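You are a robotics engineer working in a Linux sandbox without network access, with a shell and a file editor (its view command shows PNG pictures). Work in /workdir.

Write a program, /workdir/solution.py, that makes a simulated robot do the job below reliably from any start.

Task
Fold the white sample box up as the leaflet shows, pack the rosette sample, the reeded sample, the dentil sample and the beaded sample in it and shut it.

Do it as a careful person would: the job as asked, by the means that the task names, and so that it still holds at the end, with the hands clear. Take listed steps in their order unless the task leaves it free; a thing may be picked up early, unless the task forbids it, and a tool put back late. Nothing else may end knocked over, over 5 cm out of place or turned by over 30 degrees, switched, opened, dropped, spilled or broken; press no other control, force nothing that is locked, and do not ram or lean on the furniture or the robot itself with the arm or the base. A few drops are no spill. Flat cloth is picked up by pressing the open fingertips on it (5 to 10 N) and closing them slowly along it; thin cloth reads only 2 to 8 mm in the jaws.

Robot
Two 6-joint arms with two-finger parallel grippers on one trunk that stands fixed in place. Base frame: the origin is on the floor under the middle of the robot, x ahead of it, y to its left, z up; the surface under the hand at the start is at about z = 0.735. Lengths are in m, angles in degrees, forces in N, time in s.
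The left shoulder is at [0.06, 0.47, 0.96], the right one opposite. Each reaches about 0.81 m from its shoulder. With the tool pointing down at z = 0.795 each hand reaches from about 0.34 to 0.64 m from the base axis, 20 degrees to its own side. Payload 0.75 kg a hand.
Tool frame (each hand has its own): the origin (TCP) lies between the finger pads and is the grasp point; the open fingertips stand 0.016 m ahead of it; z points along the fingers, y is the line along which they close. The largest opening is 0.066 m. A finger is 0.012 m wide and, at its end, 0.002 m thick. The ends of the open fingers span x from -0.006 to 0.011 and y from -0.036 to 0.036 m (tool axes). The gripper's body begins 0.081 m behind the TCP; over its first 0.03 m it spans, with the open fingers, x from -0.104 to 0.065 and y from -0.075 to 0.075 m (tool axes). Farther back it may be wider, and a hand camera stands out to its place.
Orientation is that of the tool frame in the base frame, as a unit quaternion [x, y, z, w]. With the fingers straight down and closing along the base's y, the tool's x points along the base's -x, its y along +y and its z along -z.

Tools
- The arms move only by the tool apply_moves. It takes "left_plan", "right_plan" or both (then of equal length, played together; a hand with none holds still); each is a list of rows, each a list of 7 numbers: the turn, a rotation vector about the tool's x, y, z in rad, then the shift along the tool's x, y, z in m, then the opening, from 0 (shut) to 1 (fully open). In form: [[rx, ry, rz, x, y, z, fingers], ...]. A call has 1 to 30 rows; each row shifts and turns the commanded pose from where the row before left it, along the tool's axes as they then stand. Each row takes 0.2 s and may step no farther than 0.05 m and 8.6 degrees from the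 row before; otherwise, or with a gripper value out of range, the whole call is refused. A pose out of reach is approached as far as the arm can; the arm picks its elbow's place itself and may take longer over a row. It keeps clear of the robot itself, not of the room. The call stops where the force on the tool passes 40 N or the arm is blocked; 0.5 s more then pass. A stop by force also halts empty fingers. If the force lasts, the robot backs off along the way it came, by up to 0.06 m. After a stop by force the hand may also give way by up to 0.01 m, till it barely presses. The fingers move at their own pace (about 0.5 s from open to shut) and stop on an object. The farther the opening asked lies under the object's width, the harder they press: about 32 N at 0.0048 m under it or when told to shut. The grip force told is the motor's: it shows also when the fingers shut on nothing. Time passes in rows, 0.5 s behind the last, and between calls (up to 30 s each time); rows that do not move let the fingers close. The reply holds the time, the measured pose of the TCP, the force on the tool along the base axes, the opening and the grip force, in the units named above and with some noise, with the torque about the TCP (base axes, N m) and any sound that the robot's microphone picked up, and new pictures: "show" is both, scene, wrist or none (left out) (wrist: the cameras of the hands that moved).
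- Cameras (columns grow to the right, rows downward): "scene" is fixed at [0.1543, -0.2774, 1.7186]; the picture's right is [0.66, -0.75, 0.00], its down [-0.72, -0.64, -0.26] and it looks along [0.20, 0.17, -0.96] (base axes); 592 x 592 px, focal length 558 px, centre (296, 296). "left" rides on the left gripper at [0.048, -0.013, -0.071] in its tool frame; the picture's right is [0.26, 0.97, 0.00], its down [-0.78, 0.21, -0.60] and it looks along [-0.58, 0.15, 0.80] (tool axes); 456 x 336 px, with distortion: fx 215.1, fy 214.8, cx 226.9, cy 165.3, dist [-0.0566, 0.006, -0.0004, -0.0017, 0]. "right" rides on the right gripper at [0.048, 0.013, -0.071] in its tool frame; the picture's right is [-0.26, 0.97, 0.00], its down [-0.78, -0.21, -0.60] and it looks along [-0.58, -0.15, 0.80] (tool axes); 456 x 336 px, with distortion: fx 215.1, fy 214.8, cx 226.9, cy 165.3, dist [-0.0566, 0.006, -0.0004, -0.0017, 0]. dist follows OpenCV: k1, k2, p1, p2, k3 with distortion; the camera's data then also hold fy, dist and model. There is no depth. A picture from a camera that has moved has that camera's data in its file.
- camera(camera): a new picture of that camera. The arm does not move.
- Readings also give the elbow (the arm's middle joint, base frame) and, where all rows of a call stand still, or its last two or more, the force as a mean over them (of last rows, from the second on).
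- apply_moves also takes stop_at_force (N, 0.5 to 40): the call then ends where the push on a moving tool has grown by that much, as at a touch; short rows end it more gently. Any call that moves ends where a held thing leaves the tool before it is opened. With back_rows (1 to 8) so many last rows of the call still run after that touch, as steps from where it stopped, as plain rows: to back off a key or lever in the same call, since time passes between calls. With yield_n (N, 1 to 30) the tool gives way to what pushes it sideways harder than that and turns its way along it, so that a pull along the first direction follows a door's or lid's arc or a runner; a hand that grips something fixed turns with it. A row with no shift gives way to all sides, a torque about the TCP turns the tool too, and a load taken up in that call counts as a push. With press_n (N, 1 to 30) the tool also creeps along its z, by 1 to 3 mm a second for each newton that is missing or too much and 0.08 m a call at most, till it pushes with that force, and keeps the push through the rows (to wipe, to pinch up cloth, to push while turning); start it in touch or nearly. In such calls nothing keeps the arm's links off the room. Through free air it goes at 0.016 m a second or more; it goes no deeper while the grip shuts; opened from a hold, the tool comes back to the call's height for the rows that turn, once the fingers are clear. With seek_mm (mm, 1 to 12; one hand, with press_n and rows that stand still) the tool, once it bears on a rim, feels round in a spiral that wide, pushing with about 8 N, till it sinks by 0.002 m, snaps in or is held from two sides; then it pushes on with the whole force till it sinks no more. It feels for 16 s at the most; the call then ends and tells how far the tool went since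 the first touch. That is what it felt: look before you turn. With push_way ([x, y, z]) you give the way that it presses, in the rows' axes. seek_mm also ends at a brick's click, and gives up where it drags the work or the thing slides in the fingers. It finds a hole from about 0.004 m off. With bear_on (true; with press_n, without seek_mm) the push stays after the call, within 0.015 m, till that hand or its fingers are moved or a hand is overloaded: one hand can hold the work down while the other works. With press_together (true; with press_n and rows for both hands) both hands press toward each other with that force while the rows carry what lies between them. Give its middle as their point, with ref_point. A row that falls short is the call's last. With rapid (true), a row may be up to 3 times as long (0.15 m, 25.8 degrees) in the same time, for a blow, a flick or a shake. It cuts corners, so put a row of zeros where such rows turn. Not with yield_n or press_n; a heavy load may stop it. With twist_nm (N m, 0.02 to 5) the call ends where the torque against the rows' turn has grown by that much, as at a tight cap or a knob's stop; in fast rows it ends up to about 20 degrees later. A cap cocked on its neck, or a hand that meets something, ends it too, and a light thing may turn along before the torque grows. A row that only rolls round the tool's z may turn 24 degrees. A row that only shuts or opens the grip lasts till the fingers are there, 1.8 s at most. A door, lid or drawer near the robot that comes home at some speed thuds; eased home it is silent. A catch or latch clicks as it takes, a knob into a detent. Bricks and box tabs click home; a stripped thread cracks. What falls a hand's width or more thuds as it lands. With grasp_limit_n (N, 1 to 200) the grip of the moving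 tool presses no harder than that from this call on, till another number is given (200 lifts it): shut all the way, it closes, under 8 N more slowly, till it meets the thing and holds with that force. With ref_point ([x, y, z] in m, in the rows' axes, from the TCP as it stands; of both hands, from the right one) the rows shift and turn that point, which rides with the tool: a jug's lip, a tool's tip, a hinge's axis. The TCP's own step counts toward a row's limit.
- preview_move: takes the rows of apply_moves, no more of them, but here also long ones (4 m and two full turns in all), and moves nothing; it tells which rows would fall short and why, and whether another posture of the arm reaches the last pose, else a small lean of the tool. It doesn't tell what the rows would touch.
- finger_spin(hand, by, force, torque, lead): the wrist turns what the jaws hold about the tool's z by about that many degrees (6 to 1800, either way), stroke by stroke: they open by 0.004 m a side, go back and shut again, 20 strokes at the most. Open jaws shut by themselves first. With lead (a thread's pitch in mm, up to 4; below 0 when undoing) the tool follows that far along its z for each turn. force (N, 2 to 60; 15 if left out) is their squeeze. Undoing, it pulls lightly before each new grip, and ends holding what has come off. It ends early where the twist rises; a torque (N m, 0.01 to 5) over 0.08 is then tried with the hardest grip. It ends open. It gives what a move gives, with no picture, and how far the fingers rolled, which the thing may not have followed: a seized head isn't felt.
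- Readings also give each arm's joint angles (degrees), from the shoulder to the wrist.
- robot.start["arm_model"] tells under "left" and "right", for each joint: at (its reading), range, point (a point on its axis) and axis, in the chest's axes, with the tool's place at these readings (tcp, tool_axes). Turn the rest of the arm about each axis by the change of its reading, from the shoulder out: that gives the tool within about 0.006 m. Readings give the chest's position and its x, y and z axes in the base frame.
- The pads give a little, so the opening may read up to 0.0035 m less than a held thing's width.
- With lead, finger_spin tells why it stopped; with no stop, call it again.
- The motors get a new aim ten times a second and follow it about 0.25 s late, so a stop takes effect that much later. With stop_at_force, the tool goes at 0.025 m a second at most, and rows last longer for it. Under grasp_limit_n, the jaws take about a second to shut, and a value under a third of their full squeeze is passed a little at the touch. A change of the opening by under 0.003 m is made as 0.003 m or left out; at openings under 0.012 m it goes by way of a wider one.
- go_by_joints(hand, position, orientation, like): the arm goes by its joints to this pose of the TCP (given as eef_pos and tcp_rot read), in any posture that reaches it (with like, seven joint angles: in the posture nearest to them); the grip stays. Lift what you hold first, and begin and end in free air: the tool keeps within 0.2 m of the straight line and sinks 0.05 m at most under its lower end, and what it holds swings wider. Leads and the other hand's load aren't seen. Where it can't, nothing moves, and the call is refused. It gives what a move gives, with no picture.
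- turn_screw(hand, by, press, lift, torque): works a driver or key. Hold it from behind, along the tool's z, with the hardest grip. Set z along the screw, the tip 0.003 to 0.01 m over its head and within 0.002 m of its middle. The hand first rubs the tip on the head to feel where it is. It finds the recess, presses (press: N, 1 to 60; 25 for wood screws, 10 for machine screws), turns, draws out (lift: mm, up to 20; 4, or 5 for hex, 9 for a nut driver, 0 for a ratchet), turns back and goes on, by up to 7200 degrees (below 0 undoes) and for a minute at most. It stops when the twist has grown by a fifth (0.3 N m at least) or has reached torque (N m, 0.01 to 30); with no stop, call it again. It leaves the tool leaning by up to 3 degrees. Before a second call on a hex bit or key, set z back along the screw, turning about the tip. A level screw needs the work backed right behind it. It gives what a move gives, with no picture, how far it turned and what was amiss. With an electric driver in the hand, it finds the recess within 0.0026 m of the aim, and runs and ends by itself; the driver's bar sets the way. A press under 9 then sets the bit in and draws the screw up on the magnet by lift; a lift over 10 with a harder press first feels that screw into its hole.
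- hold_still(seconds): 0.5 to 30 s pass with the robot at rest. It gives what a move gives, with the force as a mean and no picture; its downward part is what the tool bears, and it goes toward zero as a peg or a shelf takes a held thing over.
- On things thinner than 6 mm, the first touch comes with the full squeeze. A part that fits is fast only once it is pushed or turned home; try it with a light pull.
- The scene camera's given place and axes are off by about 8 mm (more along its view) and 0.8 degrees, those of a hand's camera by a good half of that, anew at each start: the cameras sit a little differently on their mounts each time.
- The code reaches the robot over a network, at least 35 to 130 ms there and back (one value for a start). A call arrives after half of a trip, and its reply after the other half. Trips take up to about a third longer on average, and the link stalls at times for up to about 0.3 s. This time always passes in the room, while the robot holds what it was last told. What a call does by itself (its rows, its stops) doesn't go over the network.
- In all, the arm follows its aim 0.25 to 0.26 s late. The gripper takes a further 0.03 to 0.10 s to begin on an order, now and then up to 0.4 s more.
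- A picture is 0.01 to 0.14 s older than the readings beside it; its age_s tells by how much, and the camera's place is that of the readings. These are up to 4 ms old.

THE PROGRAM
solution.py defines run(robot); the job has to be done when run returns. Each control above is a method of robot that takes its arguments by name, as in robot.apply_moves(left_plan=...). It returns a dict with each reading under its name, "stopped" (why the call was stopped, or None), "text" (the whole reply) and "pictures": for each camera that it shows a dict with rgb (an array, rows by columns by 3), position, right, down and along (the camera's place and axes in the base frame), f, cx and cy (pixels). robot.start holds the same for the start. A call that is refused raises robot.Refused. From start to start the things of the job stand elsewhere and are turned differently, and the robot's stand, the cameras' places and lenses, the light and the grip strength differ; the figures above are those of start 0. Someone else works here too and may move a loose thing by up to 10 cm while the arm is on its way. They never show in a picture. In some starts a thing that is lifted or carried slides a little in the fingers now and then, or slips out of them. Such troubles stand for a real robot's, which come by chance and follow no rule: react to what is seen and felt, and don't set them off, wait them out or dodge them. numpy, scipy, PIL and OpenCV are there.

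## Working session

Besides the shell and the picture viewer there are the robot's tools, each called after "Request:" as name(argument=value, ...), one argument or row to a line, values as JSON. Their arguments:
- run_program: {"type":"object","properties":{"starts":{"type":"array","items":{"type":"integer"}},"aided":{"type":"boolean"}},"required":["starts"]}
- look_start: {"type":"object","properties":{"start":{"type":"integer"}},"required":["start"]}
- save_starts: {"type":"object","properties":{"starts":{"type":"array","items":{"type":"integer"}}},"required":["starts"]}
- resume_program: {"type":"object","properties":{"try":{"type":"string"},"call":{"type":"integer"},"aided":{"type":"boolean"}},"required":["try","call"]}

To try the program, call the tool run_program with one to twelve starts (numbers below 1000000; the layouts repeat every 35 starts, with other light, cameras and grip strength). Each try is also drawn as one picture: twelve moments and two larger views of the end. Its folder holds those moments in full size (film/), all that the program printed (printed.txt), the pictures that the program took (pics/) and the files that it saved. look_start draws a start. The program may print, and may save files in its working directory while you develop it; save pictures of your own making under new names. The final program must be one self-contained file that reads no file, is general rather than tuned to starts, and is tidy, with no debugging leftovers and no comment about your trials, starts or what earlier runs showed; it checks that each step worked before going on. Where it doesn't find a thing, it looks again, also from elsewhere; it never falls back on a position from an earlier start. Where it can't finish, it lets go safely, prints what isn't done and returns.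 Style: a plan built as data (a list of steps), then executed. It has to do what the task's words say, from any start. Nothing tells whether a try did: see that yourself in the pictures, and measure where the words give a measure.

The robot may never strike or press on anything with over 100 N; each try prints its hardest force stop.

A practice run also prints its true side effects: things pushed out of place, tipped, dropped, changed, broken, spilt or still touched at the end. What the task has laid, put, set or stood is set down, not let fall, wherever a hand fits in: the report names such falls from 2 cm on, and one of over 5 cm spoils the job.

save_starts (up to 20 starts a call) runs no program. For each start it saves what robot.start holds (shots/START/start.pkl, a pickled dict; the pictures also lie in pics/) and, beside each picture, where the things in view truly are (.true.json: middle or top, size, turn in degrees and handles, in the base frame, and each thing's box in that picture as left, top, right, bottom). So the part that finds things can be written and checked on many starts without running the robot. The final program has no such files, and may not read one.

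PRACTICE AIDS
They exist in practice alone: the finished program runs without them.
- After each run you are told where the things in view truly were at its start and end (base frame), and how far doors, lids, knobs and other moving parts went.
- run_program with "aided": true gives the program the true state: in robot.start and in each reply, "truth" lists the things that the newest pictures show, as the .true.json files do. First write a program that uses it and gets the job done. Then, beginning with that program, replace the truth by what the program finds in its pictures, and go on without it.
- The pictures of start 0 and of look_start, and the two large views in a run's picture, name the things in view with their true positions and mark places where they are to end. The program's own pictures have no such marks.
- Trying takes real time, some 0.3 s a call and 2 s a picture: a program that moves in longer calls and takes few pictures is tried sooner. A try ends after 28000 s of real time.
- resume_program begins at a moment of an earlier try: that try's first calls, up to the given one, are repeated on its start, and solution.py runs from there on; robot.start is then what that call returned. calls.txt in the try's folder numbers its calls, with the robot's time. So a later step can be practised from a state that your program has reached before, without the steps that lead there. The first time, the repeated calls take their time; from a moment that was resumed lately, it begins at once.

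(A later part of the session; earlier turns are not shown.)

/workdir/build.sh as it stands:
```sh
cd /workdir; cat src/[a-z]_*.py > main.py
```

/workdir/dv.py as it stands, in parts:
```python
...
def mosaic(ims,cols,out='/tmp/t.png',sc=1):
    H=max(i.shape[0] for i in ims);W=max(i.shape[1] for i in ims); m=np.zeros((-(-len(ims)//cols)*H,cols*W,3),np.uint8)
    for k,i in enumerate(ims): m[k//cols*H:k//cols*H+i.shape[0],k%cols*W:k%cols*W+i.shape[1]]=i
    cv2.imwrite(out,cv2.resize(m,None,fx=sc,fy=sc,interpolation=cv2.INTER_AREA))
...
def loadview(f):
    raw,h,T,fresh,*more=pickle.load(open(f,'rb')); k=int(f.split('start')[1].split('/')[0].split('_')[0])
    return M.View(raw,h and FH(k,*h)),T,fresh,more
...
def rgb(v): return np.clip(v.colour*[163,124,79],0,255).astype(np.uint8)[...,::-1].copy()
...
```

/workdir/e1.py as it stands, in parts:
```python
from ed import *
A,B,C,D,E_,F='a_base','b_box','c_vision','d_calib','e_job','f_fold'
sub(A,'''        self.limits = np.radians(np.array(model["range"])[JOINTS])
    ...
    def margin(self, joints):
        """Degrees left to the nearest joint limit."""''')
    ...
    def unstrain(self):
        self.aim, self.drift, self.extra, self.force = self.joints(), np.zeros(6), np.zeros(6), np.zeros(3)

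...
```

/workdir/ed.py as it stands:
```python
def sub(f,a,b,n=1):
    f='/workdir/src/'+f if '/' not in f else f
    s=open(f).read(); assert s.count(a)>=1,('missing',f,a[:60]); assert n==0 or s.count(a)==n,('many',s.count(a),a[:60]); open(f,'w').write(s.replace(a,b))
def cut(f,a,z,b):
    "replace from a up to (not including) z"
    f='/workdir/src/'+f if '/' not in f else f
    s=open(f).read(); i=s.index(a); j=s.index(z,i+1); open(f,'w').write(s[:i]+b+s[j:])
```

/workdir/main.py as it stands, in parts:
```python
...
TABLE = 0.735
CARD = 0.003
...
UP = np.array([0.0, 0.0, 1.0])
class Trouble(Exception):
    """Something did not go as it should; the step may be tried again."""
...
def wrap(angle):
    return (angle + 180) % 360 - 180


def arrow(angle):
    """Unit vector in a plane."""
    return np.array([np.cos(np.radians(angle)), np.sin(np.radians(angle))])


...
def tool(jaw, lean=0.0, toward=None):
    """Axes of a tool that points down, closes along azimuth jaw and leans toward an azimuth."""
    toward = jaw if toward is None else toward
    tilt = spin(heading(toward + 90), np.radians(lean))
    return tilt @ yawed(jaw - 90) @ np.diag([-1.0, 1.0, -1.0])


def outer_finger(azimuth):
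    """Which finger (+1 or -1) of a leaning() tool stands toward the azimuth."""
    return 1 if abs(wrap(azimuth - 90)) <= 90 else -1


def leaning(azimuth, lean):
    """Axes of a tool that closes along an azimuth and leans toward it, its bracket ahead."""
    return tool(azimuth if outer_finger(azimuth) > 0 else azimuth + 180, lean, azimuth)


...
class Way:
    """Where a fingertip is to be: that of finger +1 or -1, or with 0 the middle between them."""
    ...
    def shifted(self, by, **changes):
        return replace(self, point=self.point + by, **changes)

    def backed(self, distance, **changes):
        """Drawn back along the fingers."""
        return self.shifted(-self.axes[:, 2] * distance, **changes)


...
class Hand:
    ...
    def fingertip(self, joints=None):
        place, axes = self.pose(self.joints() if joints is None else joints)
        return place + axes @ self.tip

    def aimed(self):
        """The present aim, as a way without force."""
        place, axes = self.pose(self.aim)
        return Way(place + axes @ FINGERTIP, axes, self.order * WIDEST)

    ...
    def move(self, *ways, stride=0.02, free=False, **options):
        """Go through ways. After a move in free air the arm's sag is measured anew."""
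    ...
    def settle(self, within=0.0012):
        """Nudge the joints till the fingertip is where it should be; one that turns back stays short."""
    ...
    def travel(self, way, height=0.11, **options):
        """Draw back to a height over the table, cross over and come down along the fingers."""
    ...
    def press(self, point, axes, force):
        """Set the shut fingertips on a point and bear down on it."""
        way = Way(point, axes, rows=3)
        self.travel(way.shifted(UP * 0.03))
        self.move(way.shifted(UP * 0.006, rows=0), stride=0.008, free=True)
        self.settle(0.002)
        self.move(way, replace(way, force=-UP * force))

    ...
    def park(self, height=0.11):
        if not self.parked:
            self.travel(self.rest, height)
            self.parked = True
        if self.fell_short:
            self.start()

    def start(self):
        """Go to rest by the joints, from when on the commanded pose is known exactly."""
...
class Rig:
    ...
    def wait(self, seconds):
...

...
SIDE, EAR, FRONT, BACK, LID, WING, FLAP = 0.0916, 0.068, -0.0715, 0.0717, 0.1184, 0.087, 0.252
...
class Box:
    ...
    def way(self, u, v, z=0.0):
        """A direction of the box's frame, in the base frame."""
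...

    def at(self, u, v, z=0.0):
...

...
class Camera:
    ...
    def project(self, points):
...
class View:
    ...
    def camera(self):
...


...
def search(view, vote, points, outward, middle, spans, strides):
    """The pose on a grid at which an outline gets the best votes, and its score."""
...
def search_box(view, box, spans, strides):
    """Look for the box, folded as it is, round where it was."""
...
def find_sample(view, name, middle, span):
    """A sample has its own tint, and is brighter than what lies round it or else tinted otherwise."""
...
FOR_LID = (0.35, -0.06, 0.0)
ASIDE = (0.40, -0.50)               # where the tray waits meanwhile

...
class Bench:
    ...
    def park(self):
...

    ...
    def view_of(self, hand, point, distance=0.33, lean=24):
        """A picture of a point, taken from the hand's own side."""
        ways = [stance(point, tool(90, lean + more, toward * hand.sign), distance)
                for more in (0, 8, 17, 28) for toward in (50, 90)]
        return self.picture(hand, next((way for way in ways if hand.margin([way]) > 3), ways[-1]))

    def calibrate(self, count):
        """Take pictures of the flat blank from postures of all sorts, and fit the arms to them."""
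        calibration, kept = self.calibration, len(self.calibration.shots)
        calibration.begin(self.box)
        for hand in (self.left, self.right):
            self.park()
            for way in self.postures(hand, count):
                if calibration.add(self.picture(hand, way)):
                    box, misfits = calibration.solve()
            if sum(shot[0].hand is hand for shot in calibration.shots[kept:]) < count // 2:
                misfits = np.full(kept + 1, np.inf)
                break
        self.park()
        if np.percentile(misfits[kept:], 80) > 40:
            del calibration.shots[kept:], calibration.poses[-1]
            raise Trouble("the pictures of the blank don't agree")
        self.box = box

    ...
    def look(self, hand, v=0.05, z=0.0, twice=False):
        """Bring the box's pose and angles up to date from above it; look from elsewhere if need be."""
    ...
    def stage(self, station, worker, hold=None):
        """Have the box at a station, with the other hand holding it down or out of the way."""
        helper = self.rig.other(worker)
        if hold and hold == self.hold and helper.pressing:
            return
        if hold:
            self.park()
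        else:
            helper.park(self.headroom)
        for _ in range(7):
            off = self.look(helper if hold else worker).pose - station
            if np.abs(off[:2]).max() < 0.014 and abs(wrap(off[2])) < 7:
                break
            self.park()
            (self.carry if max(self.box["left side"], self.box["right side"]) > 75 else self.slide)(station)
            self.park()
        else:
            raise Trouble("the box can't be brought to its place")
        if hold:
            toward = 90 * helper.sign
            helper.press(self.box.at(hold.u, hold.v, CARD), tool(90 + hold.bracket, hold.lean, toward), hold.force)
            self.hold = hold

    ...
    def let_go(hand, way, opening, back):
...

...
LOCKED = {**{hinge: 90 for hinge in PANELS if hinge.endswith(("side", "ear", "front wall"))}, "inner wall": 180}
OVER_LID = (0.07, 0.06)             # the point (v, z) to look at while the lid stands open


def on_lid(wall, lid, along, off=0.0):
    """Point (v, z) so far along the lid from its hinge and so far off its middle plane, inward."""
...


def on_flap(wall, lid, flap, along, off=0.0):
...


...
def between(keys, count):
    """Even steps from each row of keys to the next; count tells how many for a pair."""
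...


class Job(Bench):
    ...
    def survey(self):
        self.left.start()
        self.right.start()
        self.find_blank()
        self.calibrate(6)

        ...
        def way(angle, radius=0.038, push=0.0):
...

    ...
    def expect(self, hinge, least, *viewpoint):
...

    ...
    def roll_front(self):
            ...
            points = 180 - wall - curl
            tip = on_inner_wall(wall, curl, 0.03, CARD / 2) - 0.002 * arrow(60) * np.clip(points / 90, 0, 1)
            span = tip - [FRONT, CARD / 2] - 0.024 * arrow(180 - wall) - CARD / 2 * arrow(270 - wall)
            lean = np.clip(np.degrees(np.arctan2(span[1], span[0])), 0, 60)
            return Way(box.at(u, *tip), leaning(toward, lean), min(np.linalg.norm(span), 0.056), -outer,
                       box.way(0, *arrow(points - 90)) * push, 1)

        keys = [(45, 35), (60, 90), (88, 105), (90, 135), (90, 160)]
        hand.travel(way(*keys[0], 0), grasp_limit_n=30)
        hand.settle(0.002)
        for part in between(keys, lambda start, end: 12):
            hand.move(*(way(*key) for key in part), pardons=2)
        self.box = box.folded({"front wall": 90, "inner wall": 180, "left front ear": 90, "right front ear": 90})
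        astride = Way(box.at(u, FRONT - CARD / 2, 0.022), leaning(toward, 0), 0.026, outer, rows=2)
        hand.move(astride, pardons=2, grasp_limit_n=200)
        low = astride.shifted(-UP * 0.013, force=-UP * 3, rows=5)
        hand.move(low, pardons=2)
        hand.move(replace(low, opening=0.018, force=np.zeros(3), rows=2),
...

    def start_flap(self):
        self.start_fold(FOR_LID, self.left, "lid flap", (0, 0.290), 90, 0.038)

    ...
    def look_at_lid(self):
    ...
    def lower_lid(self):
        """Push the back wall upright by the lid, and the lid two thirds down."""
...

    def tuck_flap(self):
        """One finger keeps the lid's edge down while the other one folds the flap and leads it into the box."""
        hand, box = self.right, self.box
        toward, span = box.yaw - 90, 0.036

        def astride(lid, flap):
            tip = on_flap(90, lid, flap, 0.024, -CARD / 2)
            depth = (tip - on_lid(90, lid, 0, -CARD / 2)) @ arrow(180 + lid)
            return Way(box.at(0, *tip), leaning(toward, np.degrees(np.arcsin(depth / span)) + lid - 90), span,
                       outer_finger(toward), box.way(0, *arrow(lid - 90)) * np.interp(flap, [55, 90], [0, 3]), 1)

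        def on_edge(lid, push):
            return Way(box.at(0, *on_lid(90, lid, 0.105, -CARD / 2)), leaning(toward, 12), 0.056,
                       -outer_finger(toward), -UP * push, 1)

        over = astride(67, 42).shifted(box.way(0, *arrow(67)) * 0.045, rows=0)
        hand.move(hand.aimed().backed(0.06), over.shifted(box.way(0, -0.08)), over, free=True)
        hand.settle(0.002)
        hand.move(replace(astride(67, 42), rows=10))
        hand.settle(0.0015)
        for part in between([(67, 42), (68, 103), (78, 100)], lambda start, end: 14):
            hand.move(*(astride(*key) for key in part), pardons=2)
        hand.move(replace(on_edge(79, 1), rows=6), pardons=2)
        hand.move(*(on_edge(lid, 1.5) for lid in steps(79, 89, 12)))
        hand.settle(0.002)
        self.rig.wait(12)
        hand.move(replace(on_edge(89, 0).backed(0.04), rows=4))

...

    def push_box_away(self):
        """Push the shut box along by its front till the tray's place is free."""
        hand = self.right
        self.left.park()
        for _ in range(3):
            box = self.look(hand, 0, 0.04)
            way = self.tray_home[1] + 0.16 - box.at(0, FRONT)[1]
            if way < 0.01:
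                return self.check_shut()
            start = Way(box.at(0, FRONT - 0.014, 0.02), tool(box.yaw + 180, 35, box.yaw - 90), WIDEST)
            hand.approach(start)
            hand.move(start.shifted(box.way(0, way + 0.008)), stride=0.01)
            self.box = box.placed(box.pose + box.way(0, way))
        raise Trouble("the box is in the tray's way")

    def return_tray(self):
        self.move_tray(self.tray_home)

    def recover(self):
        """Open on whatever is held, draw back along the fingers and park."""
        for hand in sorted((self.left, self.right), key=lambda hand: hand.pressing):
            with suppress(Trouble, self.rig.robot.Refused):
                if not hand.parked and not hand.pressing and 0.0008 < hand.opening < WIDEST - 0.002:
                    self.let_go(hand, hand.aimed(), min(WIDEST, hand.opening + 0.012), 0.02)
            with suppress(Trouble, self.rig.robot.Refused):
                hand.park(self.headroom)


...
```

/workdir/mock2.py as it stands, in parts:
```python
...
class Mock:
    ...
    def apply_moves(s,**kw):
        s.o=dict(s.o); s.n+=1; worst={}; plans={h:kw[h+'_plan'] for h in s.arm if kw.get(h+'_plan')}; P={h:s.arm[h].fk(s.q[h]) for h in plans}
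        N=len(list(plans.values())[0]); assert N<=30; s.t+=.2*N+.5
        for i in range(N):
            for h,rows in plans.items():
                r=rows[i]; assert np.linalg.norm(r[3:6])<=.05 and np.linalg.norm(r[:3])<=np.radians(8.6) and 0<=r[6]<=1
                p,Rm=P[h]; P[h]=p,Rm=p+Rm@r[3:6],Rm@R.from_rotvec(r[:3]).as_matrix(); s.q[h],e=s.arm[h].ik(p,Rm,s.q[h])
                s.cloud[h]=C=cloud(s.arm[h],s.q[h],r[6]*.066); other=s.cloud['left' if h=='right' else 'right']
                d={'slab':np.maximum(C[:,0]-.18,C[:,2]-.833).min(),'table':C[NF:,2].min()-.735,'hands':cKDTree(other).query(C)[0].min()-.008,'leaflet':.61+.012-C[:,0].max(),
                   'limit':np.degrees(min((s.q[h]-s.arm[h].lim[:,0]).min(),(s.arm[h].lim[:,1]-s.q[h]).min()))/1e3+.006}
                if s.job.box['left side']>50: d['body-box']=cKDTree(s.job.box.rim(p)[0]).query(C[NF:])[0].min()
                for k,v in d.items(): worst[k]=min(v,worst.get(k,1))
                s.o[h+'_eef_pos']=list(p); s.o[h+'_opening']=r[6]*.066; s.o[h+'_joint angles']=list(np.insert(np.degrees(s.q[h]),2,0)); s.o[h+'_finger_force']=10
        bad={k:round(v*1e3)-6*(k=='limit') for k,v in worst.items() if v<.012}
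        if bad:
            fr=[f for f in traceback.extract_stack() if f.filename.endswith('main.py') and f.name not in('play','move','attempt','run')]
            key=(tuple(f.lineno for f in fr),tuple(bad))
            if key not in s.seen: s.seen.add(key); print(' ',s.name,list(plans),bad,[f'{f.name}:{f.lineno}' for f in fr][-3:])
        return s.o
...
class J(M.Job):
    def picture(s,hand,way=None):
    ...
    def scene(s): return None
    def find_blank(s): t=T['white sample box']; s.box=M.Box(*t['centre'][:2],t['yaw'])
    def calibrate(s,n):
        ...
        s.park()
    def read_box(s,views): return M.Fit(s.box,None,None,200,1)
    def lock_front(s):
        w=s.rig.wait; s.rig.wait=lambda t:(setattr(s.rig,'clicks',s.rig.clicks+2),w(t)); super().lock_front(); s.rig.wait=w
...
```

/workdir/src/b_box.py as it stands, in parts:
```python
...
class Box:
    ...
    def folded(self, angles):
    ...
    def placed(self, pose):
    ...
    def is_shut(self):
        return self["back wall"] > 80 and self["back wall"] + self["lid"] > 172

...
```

```bash
cd /workdir && sed -i "s#f='/workdir/src/'+f if '/' not in f else f#f='/workdir/src/'+f.removesuffix('.py')+'.py' if '/' not in f else f#" ed.py && python3 e1.py && cat > e2.py <<'E'
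from ed import *
A,B,C,D,E_,F='a_base','b_box','c_vision','d_calib','e_job','f_fold'
sub(E_,'ASIDE = (0.40, -0.50) ','ASIDE = (0.42, -0.43) ')
sub(E_,'''        return self.picture(hand, next((way for way in ways if hand.margin([way]) > 3), ways[-1]))''',
'''        return self.picture(hand, max(ways, key=lambda way: min(3, hand.margin([way]))))''')
cut(E_,'    def find_blank','    def read_box','''    def find_box(self):
        """Search the whole table for the box, from the fixed camera or else from the hands'."""
        self.park()
        anywhere = self.box.placed((0.40, 0.08, 0))
        for hand in (None, self.left, self.right):
            view = self.view_of(hand, anywhere.at(0, 0.1 * hand.sign), 0.45) if hand else self.scene()
            self.park()
            box, score = search_box(view, anywhere, (0.3, 180), (0.015, 6))
            if score > 0.3:
                self.box = box
                return
        raise Trouble("the box is not to be seen")

''')
sub(E_,'''        self.park()
        box, score = search_box(self.scene(), self.box, (0.2, 90), (0.012, 6))
        if score > 0.3:
            self.box = box
        raise''','''        self.find_box()
        raise''')
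sub(F,'self.find_blank()','self.find_box()')
sub(E_,'''            if np.abs(off[:2]).max() < 0.014 and abs(wrap(off[2])) < 7:''','''            if np.abs(off[:2]).max() < (0.035 if self.box["lid"] > 30 else 0.014) and abs(wrap(off[2])) < 7:''')
sub(B,'self["back wall"] + self["lid"] > 172','self["back wall"] + self["lid"] > 165')
sub(F,'''        hand.travel(way(*keys[0], 0), grasp_limit_n=30)
''','''        self.rig.clicks = 0
        hand.travel(way(*keys[0], 0), grasp_limit_n=30)
''')
cut(F,'    def lock_front','    def start_flap','''    def press_tabs(self, top):
        """Bear down on the inner wall and let it play in the right hand's jaws till its tabs drop in."""
        left, right = self.left, self.right
        holding = replace(right.aimed(), force=-UP * 2, rows=2)
        for shift in (0, 0.003, -0.003):
            left.press(top + self.box.way(0, shift), tool(155, 25), 14)
            for opening in (0, 0.0097, 0):
                right.move(replace(holding, opening=opening, rows=1), holding.shifted(0, opening=opening),
                           pardons=2, grasp_limit_n=4)
                self.rig.wait(4)
                if self.rig.clicks >= 2:
                    return
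        left.park()
        raise Trouble("the tabs don't click home")

    def lock_front(self):
        """While the right hand keeps the double wall together, the left presses its tabs into the base."""
        left, right = self.left, self.right
        right.unstrain()
        right.move(replace(right.aimed(), force=-UP * 2, rows=2), pardons=2)
        top = right.fingertip() + self.box.way(-0.11, 0.0015)
        self.press_tabs(np.append(top[:2], TABLE + 0.053))
        self.let_go(right, right.aimed(), 0.03, 0.06)
        right.park()
        left.move(replace(left.aimed(), force=-UP * 16, rows=3))
        self.rig.wait(6)
        left.park()
        self.expect("front wall", 80, right, -0.02)
        self.box, self.locked = self.box.folded(LOCKED), set(LOCKED)

''')
sub(F,'''                right.move(replace(holding, opening=opening, rows=1), holding.shifted(0, opening=opening),
                           pardons=2, grasp_limit_n=4)
''','''                right.move(replace(holding, opening=opening), pardons=2, grasp_limit_n=4)
''')
sub(F,'''        holding = replace(right.aimed(), force=-UP * 2, rows=2)
        for shift''','''        holding = replace(right.aimed(), force=-UP * 2, rows=1)
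        for shift''')
cut(F,'    def tuck_flap','    def push_box_away','''    def over_front(self, height, push=0.0):
        """One finger over the front wall and the other one level with it over the lid."""
        toward = self.box.yaw - 90
        return Way(self.box.at(0, FRONT + 0.002, 0.05 + height), leaning(toward, 0), SPAN, outer_finger(toward),
                   -UP * push)

    def tuck_flap(self):
        """One finger keeps the lid's edge down while the other one folds the flap and leads it into the box."""
        hand, box = self.right, self.box
        toward = box.yaw - 90

        def astride(lid, flap):
            tip = on_flap(90, lid, flap, 0.024, -CARD / 2)
            depth = (tip - on_lid(90, lid, 0, -CARD / 2)) @ arrow(180 + lid)
            return Way(box.at(0, *tip), leaning(toward, np.degrees(np.arcsin(depth / SPAN)) + lid - 90), SPAN,
                       outer_finger(toward), box.way(0, *arrow(lid - 90)) * np.interp(flap, [55, 90], [0, 3]), 1)

        over = astride(67, 42).shifted(box.way(0, *arrow(67)) * 0.045, rows=0)
        hand.move(hand.aimed().backed(0.06), over.shifted(box.way(0, -0.08)), over, free=True)
        hand.settle(0.002)
        hand.move(replace(astride(67, 42), rows=10))
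        hand.settle(0.0015)
        for part in between([(67, 42), (68, 103), (78, 100)], lambda start, end: 14):
            hand.move(*(astride(*key) for key in part), pardons=2)
        hand.move(replace(self.over_front(0.024), rows=8), pardons=2)

    def press_lid(self):
        """Press the lid down till the other finger meets the front wall, and hold it while its creases set."""
        hand = self.right
        hand.settle(0.002)
        hand.move(replace(self.over_front(0, 3), rows=14), pardons=2)
        self.rig.wait(12)
        gap = hand.fingertip()[2] - self.over_front(0).point[2]
        hand.move(replace(self.over_front(0.04), rows=4), pardons=2)
        if gap > 0.007:
            raise Trouble("the lid doesn't go right down")

    def shut(self):
        """The right hand keeps the box from sliding while the left one lowers the lid; then they swap parts."""
        left, right = self.left, self.right
        right.park(self.headroom)
        if self.look_at_lid().is_shut:
            left.park()
            right.travel(self.over_front(0.028))
            self.press_lid()
        else:
            self.stage(FOR_LID, left)
            left.park(self.headroom)
            stop = Way(self.box.at(0, FRONT - 0.004, 0.035), leaning(self.box.yaw - 90, 45))
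            right.travel(stop.backed(0.01))
            right.settle(0.002)
            right.move(replace(stop, rows=3))
            self.lower_lid()
            self.tuck_flap()
            self.press_lid()
            right.park()
            left.move(left.aimed().backed(0.04), pardons=2)
        self.park()
        self.box = self.box.folded({"back wall": 88, "lid": 92, "lid flap": 88})
        self.check_shut()

    def check_shut(self):
        self.park()
        self.rig.wait(5)
        box = self.look(self.left if self.box.y > 0.03 else self.right, 0.02, 0.05, twice=True)
        if not box.is_shut:
            self.box = box.folded({"lid flap": 52})
            raise Trouble("the lid has sprung open")

''')
sub(F,'''OVER_LID = (0.07, 0.06)             # the point (v, z) to look at while the lid stands open
''','''OVER_LID = (0.07, 0.06)             # the point (v, z) to look at while the lid stands open
SPAN = 0.036                        # the opening of the jaws that tuck the flap in
''')
sub(F,'''    def return_tray(self):
''','''    def return_tray(self):
        self.left.park()
''')
sub(F,'''            with suppress(Trouble, self.rig.robot.Refused):
                hand.park(self.headroom)
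''','''            with suppress(Trouble, self.rig.robot.Refused):
                if hand.unsure and hand.fingertip()[2] > TABLE + self.headroom + 0.04:
                    hand.start()
                hand.park(self.headroom)
''')
sub('./mock2.py','def find_blank(s)','def find_box(s)')
sub('./mock2.py','''                for k,v in d.items(): worst''','''                if not any(w in s.name for w in('tray','pack','calibrate')):
                    rr=np.hypot(*(C[:,:2]-M.ASIDE).T); d['tray']=min(np.maximum(rr-.145,C[:,2]-.747).min(),np.maximum(rr-.095,C[:,2]-.757).min())
                for k,v in d.items(): worst''')
E
python3 e2.py && sh build.sh && python3 mock2.py 1,27 | grep -v "{'leaflet': -\?[0-9]*} "
```

```text
  start the front wall ['right'] {'body-box': 8} ['start_front:1319', 'start_fold:1256', 'pinch_up:1241']
  start the front wall ['right'] {'limit': 5, 'body-box': 8} ['start_front:1319', 'start_fold:1256', 'pinch_up:1243']
  start the front wall ['right'] {'limit': 5, 'body-box': 10} ['start_front:1319', 'start_fold:1256', 'pinch_up:1247']
  loosen the front wall's creases ['right'] {'hands': 11} ['break_front:1326', 'sweep:1275']
  roll the front wall over ['right'] {'body-box': 11} ['roll_front:1368']
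  lock the front wall's tabs ['left'] {'slab': 11} ['lock_front:1399', 'press_tabs:1384', 'press:371']
  lock the front wall's tabs ['right'] {'hands': 3} ['lock_front:1400', 'let_go:1146']
  lock the front wall's tabs ['right'] {'hands': 3} ['lock_front:1401', 'park:390', 'travel:356']
  lock the front wall's tabs ['left'] {'slab': 11} ['lock_front:1402']
  fold the right wing ['left'] {'limit': 4} ['roll_panel:1296', 'grip:1129', 'travel:356']
  fold the right wing ['left'] {'body-box': 2} ['fold_wing:1460', 'roll_panel:1297']
  fold the right wing ['left'] {'body-box': 3} ['fold_wing:1460', 'roll_panel:1300']
  shut the box ['left'] {'body-box': 2} ['shut:1601', 'lower_lid:1542']
  shut the box ['left'] {'body-box': 1} ['shut:1601', 'lower_lid:1547']
  shut the box ['left'] {'body-box': 5} ['shut:1605']
  shut the box ['left'] {'body-box': 5} ['park:957', 'park:390', 'travel:356']
  make room for the tray ['right'] {'body-box': 11} ['push_box_away:1629']
1 calls 439 pics 117 t 1187
  start the front wall ['right'] {'body-box': 8} ['start_front:1319', 'start_fold:1256', 'pinch_up:1241']
  start the front wall ['right'] {'limit': 5, 'body-box': 8} ['start_front:1319', 'start_fold:1256', 'pinch_up:1243']
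  start the front wall ['right'] {'limit': 5, 'body-box': 10} ['start_front:1319', 'start_fold:1256', 'pinch_up:1247']
  loosen the front wall's creases ['right'] {'hands': 11} ['break_front:1326', 'sweep:1275']
  roll the front wall over ['right'] {'body-box': 11} ['roll_front:1368']
  lock the front wall's tabs ['left'] {'slab': 11} ['lock_front:1399', 'press_tabs:1384', 'press:371']
  lock the front wall's tabs ['right'] {'hands': 3} ['lock_front:1400', 'let_go:1146']
  lock the front wall's tabs ['right'] {'hands': 3} ['lock_front:1401', 'park:390', 'travel:356']
  lock the front wall's tabs ['left'] {'slab': 11} ['lock_front:1402']
  fold the right wing ['left'] {'limit': 4} ['roll_panel:1296', 'grip:1129', 'travel:356']
  fold the right wing ['left'] {'body-box': 2} ['fold_wing:1460', 'roll_panel:1297']
  fold the right wing ['left'] {'body-box': 3} ['fold_wing:1460', 'roll_panel:1300']
  pack the rosette sample ['right'] {'leaflet': -49, 'limit': 6} ['pack:1501', 'look_for_sample:1491', 'travel:356']
  pack the rosette sample ['right'] {'leaflet': -14, 'limit': 4} ['pack:1504', 'grip:1129', 'travel:356']
  TROUBLE pack the dentil sample a place is out of reach ['pack:1501', 'look_for_sample:1491', 'picture:41', 'travel:350']
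  shut the box ['left'] {'body-box': 2} ['shut:1601', 'lower_lid:1542']
  shut the box ['left'] {'body-box': 1} ['shut:1601', 'lower_lid:1547']
  shut the box ['left'] {'body-box': 5} ['shut:1605']
  shut the box ['left'] {'body-box': 5} ['park:957', 'park:390', 'travel:356']
27 calls 411 pics 114 t 1107
```

```bash
cd /workdir && grep -H "held thing" runs/*/log.txt | cut -c1-150 | grep -v roll_front | tail -20; grep -h "pack:14" runs/045_start{1,5,14,20}/log.txt | sed -E 's/ (bw|ls|rs|fw|wt|iw)=[^ ]*//g' | cut -c1-140 | head -70; ls runs/045_start1; cat runs/045_start1/printed.txt | tail -3
```

```text
runs/016_start12/log.txt:STOP stopped in row 6 (left hand): the held thing left the tool; the commanded pose is now the measured one
runs/024_start12/log.txt:STOP stopped in row 2 (left hand): the held thing left the tool; the commanded pose is now the measured one
runs/024_start12/log.txt:STOP stopped in row 2 (right hand): the held thing left the tool; the commanded pose is now the measured one
runs/024_start12/log.txt:STOP stopped in row 2 (left hand): the held thing left the tool; the commanded pose is now the measured one
runs/031_start12/log.txt:STOP stopped in row 2 (left hand): the held thing left the tool; the commanded pose is now the measured one
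runs/036_start0/log.txt:173 start_side>start_fold>pinch_up:1082 L e[ 1.9 -1.7  0.3] F[ 2 -5  0] op17.5/0 | ls=19 @=0.318,-0.012,-83 STOP stopped in ro
runs/045_start27/log.txt:714 pack:1479 R e[  68.3 -244.5    1.2] F[-3  0  0] op0.0/12 | bea=0.383,-0.503,0.748,-122 STOP stopped in row 5 (right hand)
651 pack:1479 R e[-2.5 -2.  -1.4] F[-10  -9   2] op42.8/18 | ros=0.364,-0.209,0.775,-27
652 pack:1481 R e[ 1.5 -2.4 -2. ] F[-10 -14   1] op42.8/18 | ros=0.369,-0.099,0.809,-27
657 pack:1484 R e[ 0.9 -0.9  0. ] F[2 4 5] op42.8/18 | ros=0.368,-0.097,0.755,-27
660 pack:1486 R e[ 2.7  2.1 -2.7] F[-4 -4  5] op42.8/18 | ros=0.370,-0.094,0.747,-27,t1
679 pack:1479 R e[-1.4 -3.5 -1.3] F[-9 -8  2] op35.2/18 | ree=0.340,-0.210,0.770,-91
680 pack:1481 R e[-0.8 -3.8 -0.2] F[-11 -17   1] op35.2/20 | ree=0.342,-0.042,0.804,-90,t1
685 pack:1484 R e[ 1.3 -1.3  0.5] F[4 5 4] op35.2/20 | ree=0.344,-0.039,0.749,-91,t1
688 pack:1486 R e[1.8 3.5 4.6] F[-1 -3 13] op35.2/19 | ros=0.369,-0.095,0.747,-27 ree=0.345,-0.034,0.747,-91
703 pack:1479 R e[-2.5 -2.6 -0.5] F[-10  -9   2] op35.2/19 | den=0.391,-0.211,0.776,-90,t1
704 pack:1481 R e[-0.6 -0.2 -3. ] F[-15 -20   1] op35.2/19 | den=0.394,-0.040,0.809,-91
709 pack:1484 R e[ 2.  -0.9  0.6] F[4 6 4] op35.2/19 | den=0.396,-0.040,0.757,-91
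714 pack:1486 R e[-0.6  2.8 -3.2] F[-14 -18   4] op35.2/19 | den=0.394,-0.037,0.747,-91
729 pack:1479 R e[-0.1 -4.9  1.2] F[-8 -8  3] op35.2/19 | bea=0.301,-0.213,0.779,-92,t1
730 pack:1481 R e[ 0.  -1.  -1.7] F[ -8 -15   0] op35.2/20 | bea=0.301,-0.094,0.812,-92,t1
735 pack:1484 R e[-1.  -1.8 -0.7] F[2 2 4] op35.2/19 | bea=0.300,-0.094,0.756,-92
739 pack:1486 R e[-1.4 -0.8 -3.9] F[-3 -3  5] op35.2/19 | bea=0.300,-0.093,0.747,-92,t1
671 pack:1479 R e[-2.7 -5.8 -0.1] F[-8 -8  2] op42.3/18 | ros=0.366,-0.210,0.775,169
672 pack:1481 R e[-1.3 -2.2 -1.2] F[-10 -13   1] op42.3/18 | ros=0.370,-0.095,0.809,169
677 pack:1484 R e[-0.4 -2.7 -1. ] F[-3 -3  4] op42.3/18 | ros=0.371,-0.096,0.753,169
682 pack:1486 R e[ 1.1  2.9 -1.2] F[-6 -5  7] op42.3/18 | ros=0.373,-0.090,0.747,169,t1
701 pack:1479 R e[ 0.1 -1.2  0.6] F[-8 -8  2] op35.1/19 | ree=0.344,-0.205,0.775,-91
702 pack:1481 R e[-0.  -2.8  1.5] F[-10 -14   2] op35.1/19 | ree=0.348,-0.038,0.811,-91
707 pack:1484 R e[ 0.4 -2.6  1.2] F[0 1 3] op35.1/19 | ree=0.349,-0.038,0.754,-91
711 pack:1486 R e[1.6 4.  0. ] F[ -7 -11   5] op35.1/19 | ree=0.350,-0.031,0.747,-92,t1
730 pack:1479 R e[ 0.2 -0.4  0.7] F[-10  -9   2] op35.1/20 | den=0.396,-0.203,0.777,-91,t1
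731 pack:1481 R e[-0.9 -1.   0.9] F[-12 -17   0] op35.1/19 | den=0.399,-0.035,0.812,-92,t1
736 pack:1484 R e[ 0.8 -0.5  2.2] F[2 2 4] op35.1/19 | den=0.401,-0.035,0.758,-92,t1
741 pack:1486 R e[ 1.7  0.3 -2. ] F[-6 -6  6] op35.1/20 | den=0.401,-0.034,0.747,-92,t1
757 pack:1479 R e[-0.9 -3.4 -0.4] F[-7 -8  2] op35.1/19 | bea=0.304,-0.204,0.775,-92
758 pack:1481 R e[-0.8 -3.1 -0.6] F[ -7 -11   1] op35.1/20 | bea=0.307,-0.088,0.810,-92
763 pack:1484 R e[ 0.3 -0.5 -0.9] F[1 3 3] op35.1/20 | bea=0.308,-0.085,0.754,-92,t1
764 pack:1486 R e[-0.8 -2.1 -1.5] F[-3 -4  8] op35.1/19 | bea=0.307,-0.087,0.747,-92
717 pack:1479 R e[ 0.6 -0.4  0.6] F[ -8 -10   3] op42.7/18 | ros=0.378,-0.194,0.776,93
718 pack:1481 R e[ 0.2 -1.1  0.1] F[-10 -12   1] op42.7/18 | ros=0.377,-0.084,0.811,93,t1
719 pack:1484 R e[-0.2  0.2 -0.2] F[2 3 5] op42.7/18 | ros=0.377,-0.083,0.755,93
720 pack:1486 R e[-0.5 -0.5 -2.2] F[-2 -4  7] op42.7/18 | ros=0.376,-0.083,0.747,93
737 pack:1479 R e[0.5 0.2 0. ] F[-8 -8  3] op35.0/18 | ree=0.353,-0.197,0.769,90,t2
738 pack:1481 R e[1.1 0.7 2.4] F[-10 -17   1] op35.0/18 | ree=0.353,-0.027,0.806,90,t2
743 pack:1484 R e[0.7 0.7 0.4] F[2 3 6] op35.0/18 | ree=0.352,-0.027,0.748,90,t2
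744 pack:1486 R e[0.9 1.9 4.6] F[-5 -9 13] op35.0/18 | ree=0.353,-0.027,0.747,90
759 pack:1479 R e[ 0.6  0.5 -0.8] F[-10 -10   3] op35.0/17 | den=0.405,-0.196,0.775,90
760 pack:1481 R e[-0.1 -0.1  2.8] F[-14 -18   1] op35.0/18 | den=0.404,-0.028,0.814,90,t1
765 pack:1484 R e[-0.7  0.  -0.8] F[-6 -9  4] op35.0/17 | den=0.403,-0.028,0.754,90
766 pack:1486 R e[-0.5  0.6 -1.8] F[-3 -6  6] op35.0/17 | den=0.403,-0.027,0.747,90
782 pack:1479 R e[ 3.4  0.5 -0.7] F[-7 -7  3] op35.5/16 | bea=0.315,-0.196,0.774,93
783 pack:1481 R e[ 2.4 -0.   2.7] F[ -8 -13   1] op35.5/16 | bea=0.314,-0.081,0.812,93
786 pack:1484 R e[1.5 0.7 0.3] F[0 0 4] op35.3/15 | bea=0.313,-0.080,0.754,90
789 pack:1486 R e[ 1.2  3.1 -0.7] F[-3 -6  7] op35.3/16 | bea=0.312,-0.077,0.747,90
710 pack:1479 R e[-1.5 -1.5 -0.4] F[-10 -10   2] op42.8/18 | ros=0.367,-0.204,0.772,41,t1
711 pack:1481 R e[-1.   0.2  1.7] F[-11 -14   1] op42.8/18 | ros=0.370,-0.091,0.809,42,t1
716 pack:1484 R e[1.4 0.4 1.4] F[4 5 3] op42.8/17 | ros=0.373,-0.091,0.752,41,t1
721 pack:1486 R e[2.1 1.8 1.5] F[-6 -7  8] op42.8/18 | ros=0.374,-0.090,0.747,42,t1
738 pack:1479 R e[-0.2 -1.3  2. ] F[-9 -9  2] op35.3/17 | ree=0.343,-0.203,0.775,87,t1
739 pack:1481 R e[ 0.3 -1.1  3.7] F[-10 -18   0] op35.3/17 | ree=0.348,-0.034,0.812,87,t1
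744 pack:1484 R e[ 3.4 -0.1  3.8] F[3 5 4] op35.3/18 | ree=0.352,-0.033,0.756,87,t1
748 pack:1486 R e[-0.2  1.7  0.7] F[ -7 -10   8] op35.3/18 | ree=0.348,-0.031,0.747,87
765 pack:1479 R e[-1.1 -1.4  0.6] F[-10 -10   2] op35.0/17 | den=0.395,-0.203,0.775,88
766 pack:1481 R e[-1.9 -0.8  2.8] F[-14 -20   1] op35.0/18 | den=0.398,-0.033,0.812,87
771 pack:1484 R e[1.1 1.1 1.8] F[2 2 4] op35.0/18 | den=0.401,-0.031,0.755,88
776 pack:1486 R e[ 1.1 -0.2  0.1] F[-12 -17   8] op35.0/17 | den=0.401,-0.033,0.747,87
795 pack:1479 R e[ 1.4 -1.7 -0.2] F[ -8 -10   2] op35.0/18 | bea=0.304,-0.201,0.773,88,t1
796 pack:1481 R e[-0.3 -1.5  1.3] F[ -7 -13   1] op35.0/18 | bea=0.306,-0.085,0.810,87,t1
800 pack:1484 R e[2.5 0.  2.1] F[3 4 5] op35.0/18 | bea=0.308,-0.084,0.755,88,t1
803 pack:1486 R e[0.5 1.2 0.4] F[ -6 -12  11] op35.0/18 | ros=0.374,-0.089,0.747,42 bea=0.306,-0.082,0.747,87
__pycache__
calls.txt
film
film.png
joints.pkl
log.txt
main_used.py
pics
printed.txt
solution.py
state
views
shut the box: stopped in row 1 (right hand): the force on the tool passed its limit at 56 N (the readings are from after the stop); the commanded pose is now the measured one
shut the box: stopped in row 1 (right hand): the force on the tool passed its limit at 40 N (the readings are from after the stop); the commanded pose is now the measured one
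done
```

```bash
cd /workdir && cat > t18.py <<'E'
from dv import *
import re
ims=[]
for k in(1,5,14,20,27):
    L=open(f'runs/045_start{k}/log.txt').read(); n=int(re.search(r'== 24 .* call (\d+)',L)[1])+3
    v,T,fresh,more=loadview(f'runs/045_start{k}/views/{n:04d}_box.pkl'); b=T['box']['centre']
    out=f'{k}'
    for name in M.SAMPLES:
        p,s=M.find_sample(v,name,np.array(b),.1); t=T[name+' sample']; out+=f' | {name} s{s:.2f} {((p[:2]-t["centre"][:2])*1e3).round()} {M.wrap(2*(p[2]-t["yaw"]))/2:.0f}'
    print(out); c=v.camera.project(np.array([b]))[0].astype(int); ims.append(cv2.resize(cv2.getRectSubPix(rgb(v),(180,180),tuple(map(float,c))),None,fx=2,fy=2,interpolation=cv2.INTER_CUBIC))
mosaic(ims,5)
E
python3 t18.py
```

```text
1 | rosette s0.60 [43. 15.] 27 | reeded s0.91 [2. 6.] 1 | dentil s0.99 [1. 7.] 1 | beaded s0.55 [-65. 438.] 49
5 | rosette s0.48 [41. 13.] 11 | reeded s0.95 [-1.  6.] 2 | dentil s0.99 [-3.  7.] 0 | beaded s0.62 [ 84. 417.] -50
14 | rosette s0.57 [-2.  5.] 87 | reeded s0.89 [-5. -2.] 0 | dentil s0.99 [-6. -2.] -0 | beaded s0.58 [-10. 351.] -62
20 | rosette s0.53 [1. 2.] -42 | reeded s0.85 [-0.  2.] 4 | dentil s0.97 [0. 3.] 2 | beaded s0.49 [-134.  400.] -20
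27 | rosette s0.51 [31.  7.] -74 | reeded s0.96 [-0.  1.] -0 | dentil s0.99 [-2.  0.] 2 | beaded s0.51 [-103.  543.] -49
```

View /tmp/t.png

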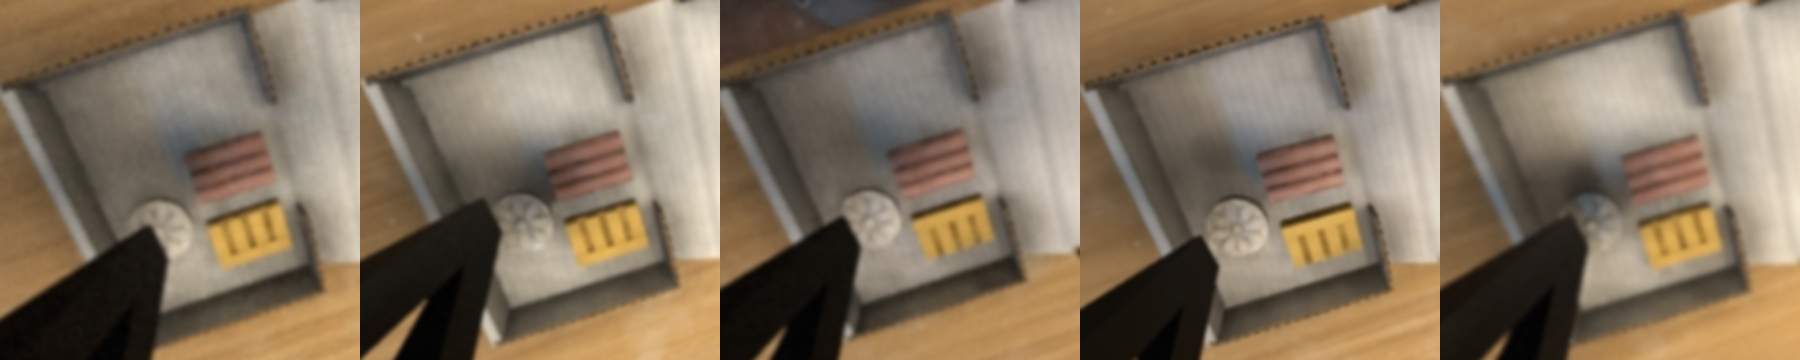

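```bash
cd /workdir && cat > jumps.py <<'E'
import re,sys,glob,numpy as np
for f in sorted(sum((glob.glob(f'runs/{p}*/log.txt') for p in sys.argv[1].split(',')),[])):
    last={}; hist=[]
    for l in open(f):
        if not l[0].isdigit() or '|' not in l: continue
        hist.append(l.split()[1])
        for k,x,y in re.findall(r' (@|ros|ree|den|bea|tray)=(-?[\d.]+),(-?[\d.]+)',l):
            p=np.array([float(x),float(y)])
            if k in last and np.linalg.norm(p-last[k])>.02 and not re.search(r'slide|drag|carry|push_box_away:|^pack:',' '.join(hist[-(1 if k=='@' else 9):]) if k=='@' else ' '.join(hist[-9:]).replace(' pack:',' drag')): print(f[5:-8],l.split()[0],hist[-1],k,last[k],p)
            last[k]=p
E
python3 jumps.py 036,037,038,045; awk '/^== 2 /{p=1} /^== 3 /{p=0} p' runs/045_start14/log.txt | grep -E "SEE|CAL|gauge|slide:|drag:|together" | cut -c1-150
```

```text
038_start6 182 start_side>start_fold>pinch_up:1145 @ [ 0.325 -0.044] [ 0.331 -0.022]
045_start1 153 start_side>start_fold>pinch_up:1227 @ [0.312 0.049] [0.321 0.026]
045_start1 773 shut>tuck_flap:1543 @ [ 0.346 -0.067] [ 0.344 -0.087]
045_start1 773 shut>tuck_flap:1543 bea [ 0.3   -0.094] [ 0.297 -0.114]
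045_start9 443 lock_front>park>travel:346 @ [ 0.358 -0.007] [0.453 0.237]
  SEE 65 n417 a0.99 0.452,0.178,13.7  err[-0.2 -0.5 -0. ]
71 stage>slide>drag:1070 L e[6.1 4.7 1.1] F[-4 14 16] op0.0/19 | @=0.408,0.006,15
  SEE 76 n358 a0.97 0.402,0.001,14.9  err[-0.8 -0.5  0.2]
88 stage>slide>together:461 L e[-4.5 -2.4  0.9] F[-16  14  21] op0.0/20 R e[ 5.5 -4.3  1.4] F[9 6 3] op0.0/21 | llw=1 rlw=1 @=0.409,-0.026,-12
  SEE 95 n400 a0.98 0.405,-0.029,-12.5  err[-1.6 -1.1 -0.2]
106 stage>slide>together:461 L e[-7.6 -0.2  1. ] F[-16  13  20] op0.0/21 R e[ 4.7 -5.1  1.7] F[8 5 1] op0.0/20 | @=0.389,-0.024,-44
  SEE 113 n307 a0.93 0.384,-0.027,-45.1  err[-0.7 -0.5  0.3]
  SEE 116 n331 a0.98 0.384,-0.026,-45.0  err[-1.3 -0.1  0.3]
122 stage>slide>drag:1070 L e[4.6 1.6 1.3] F[11 -8 -1] op0.0/20 | @=0.349,-0.001,-44
  SEE 127 n313 a0.95 0.344,-0.003,-44.1  err[-2.1 -0.4  0.2]
137 stage>slide>together:461 L e[-10.5  -5.7   0.8] F[-20  12  24] op0.0/20 R e[ 8.  -5.3  1.8] F[12  8  4] op0.0/20 | @=0.354,0.006,-69
  SEE 144 n308 a0.98 0.348,0.005,-70.3  err[-1.8 -0.3 -0. ]
156 stage>slide>together:461 L e[-4.4 -3.1  1.1] F[ 4 -9  2] op0.0/19 R e[ 7.7 -5.4  1.7] F[13  7  2] op0.0/20 | @=0.327,0.030,-84
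  SEE 163 n311 a0.98 0.321,0.029,-85.5  err[-1.4  0.1 -0.2]
  gauge [-3.  -2.2 -0.5]
  CAL [ 4.  1.  2.  3.  1.  2.  3.  4. 11.  2.  1.  3.  1.  4.  3.  1.  1.  4.  2.  2.  3.  2.  1.  2.] [321.   28.8 -85.5]
```

```bash
cd /workdir; ls; wc -l src/*.py main.py; cat build.sh; cat solution.py
```

```text
__pycache__
build.sh
cal1.pkl
cal1.py
cal2.py
cal3.py
dev.py
devrun.py
dv.py
e1.py
e2.py
ed.py
fing.py
jumps.py
kin.py
last.sh
m2.py
main.py
mock.py
mock2.py
mont.py
mot.py
ops.py
pics
reach.py
rect.py
rect2.py
runs
search.py
shots
solution.py
src
start0
t1.py
t10.py
t11.py
t12.py
t13.py
t14.py
t15.py
t16.py
t17.py
t18.py
t2.py
t3.py
t4.py
t5.py
t6.py
t7.py
t8.py
t9.py
tile.py
v
vis.py
   475 src/a_base.py
   135 src/b_box.py
   248 src/c_vision.py
    51 src/d_calib.py
   259 src/e_job.py
   538 src/f_fold.py
  1706 main.py
  3412 total
cd /workdir; cat src/[a-z]_*.py > main.py
import sys; sys.path.insert(0,'/workdir')
import devrun
def run(robot): devrun.go(robot,cheat=False)
```

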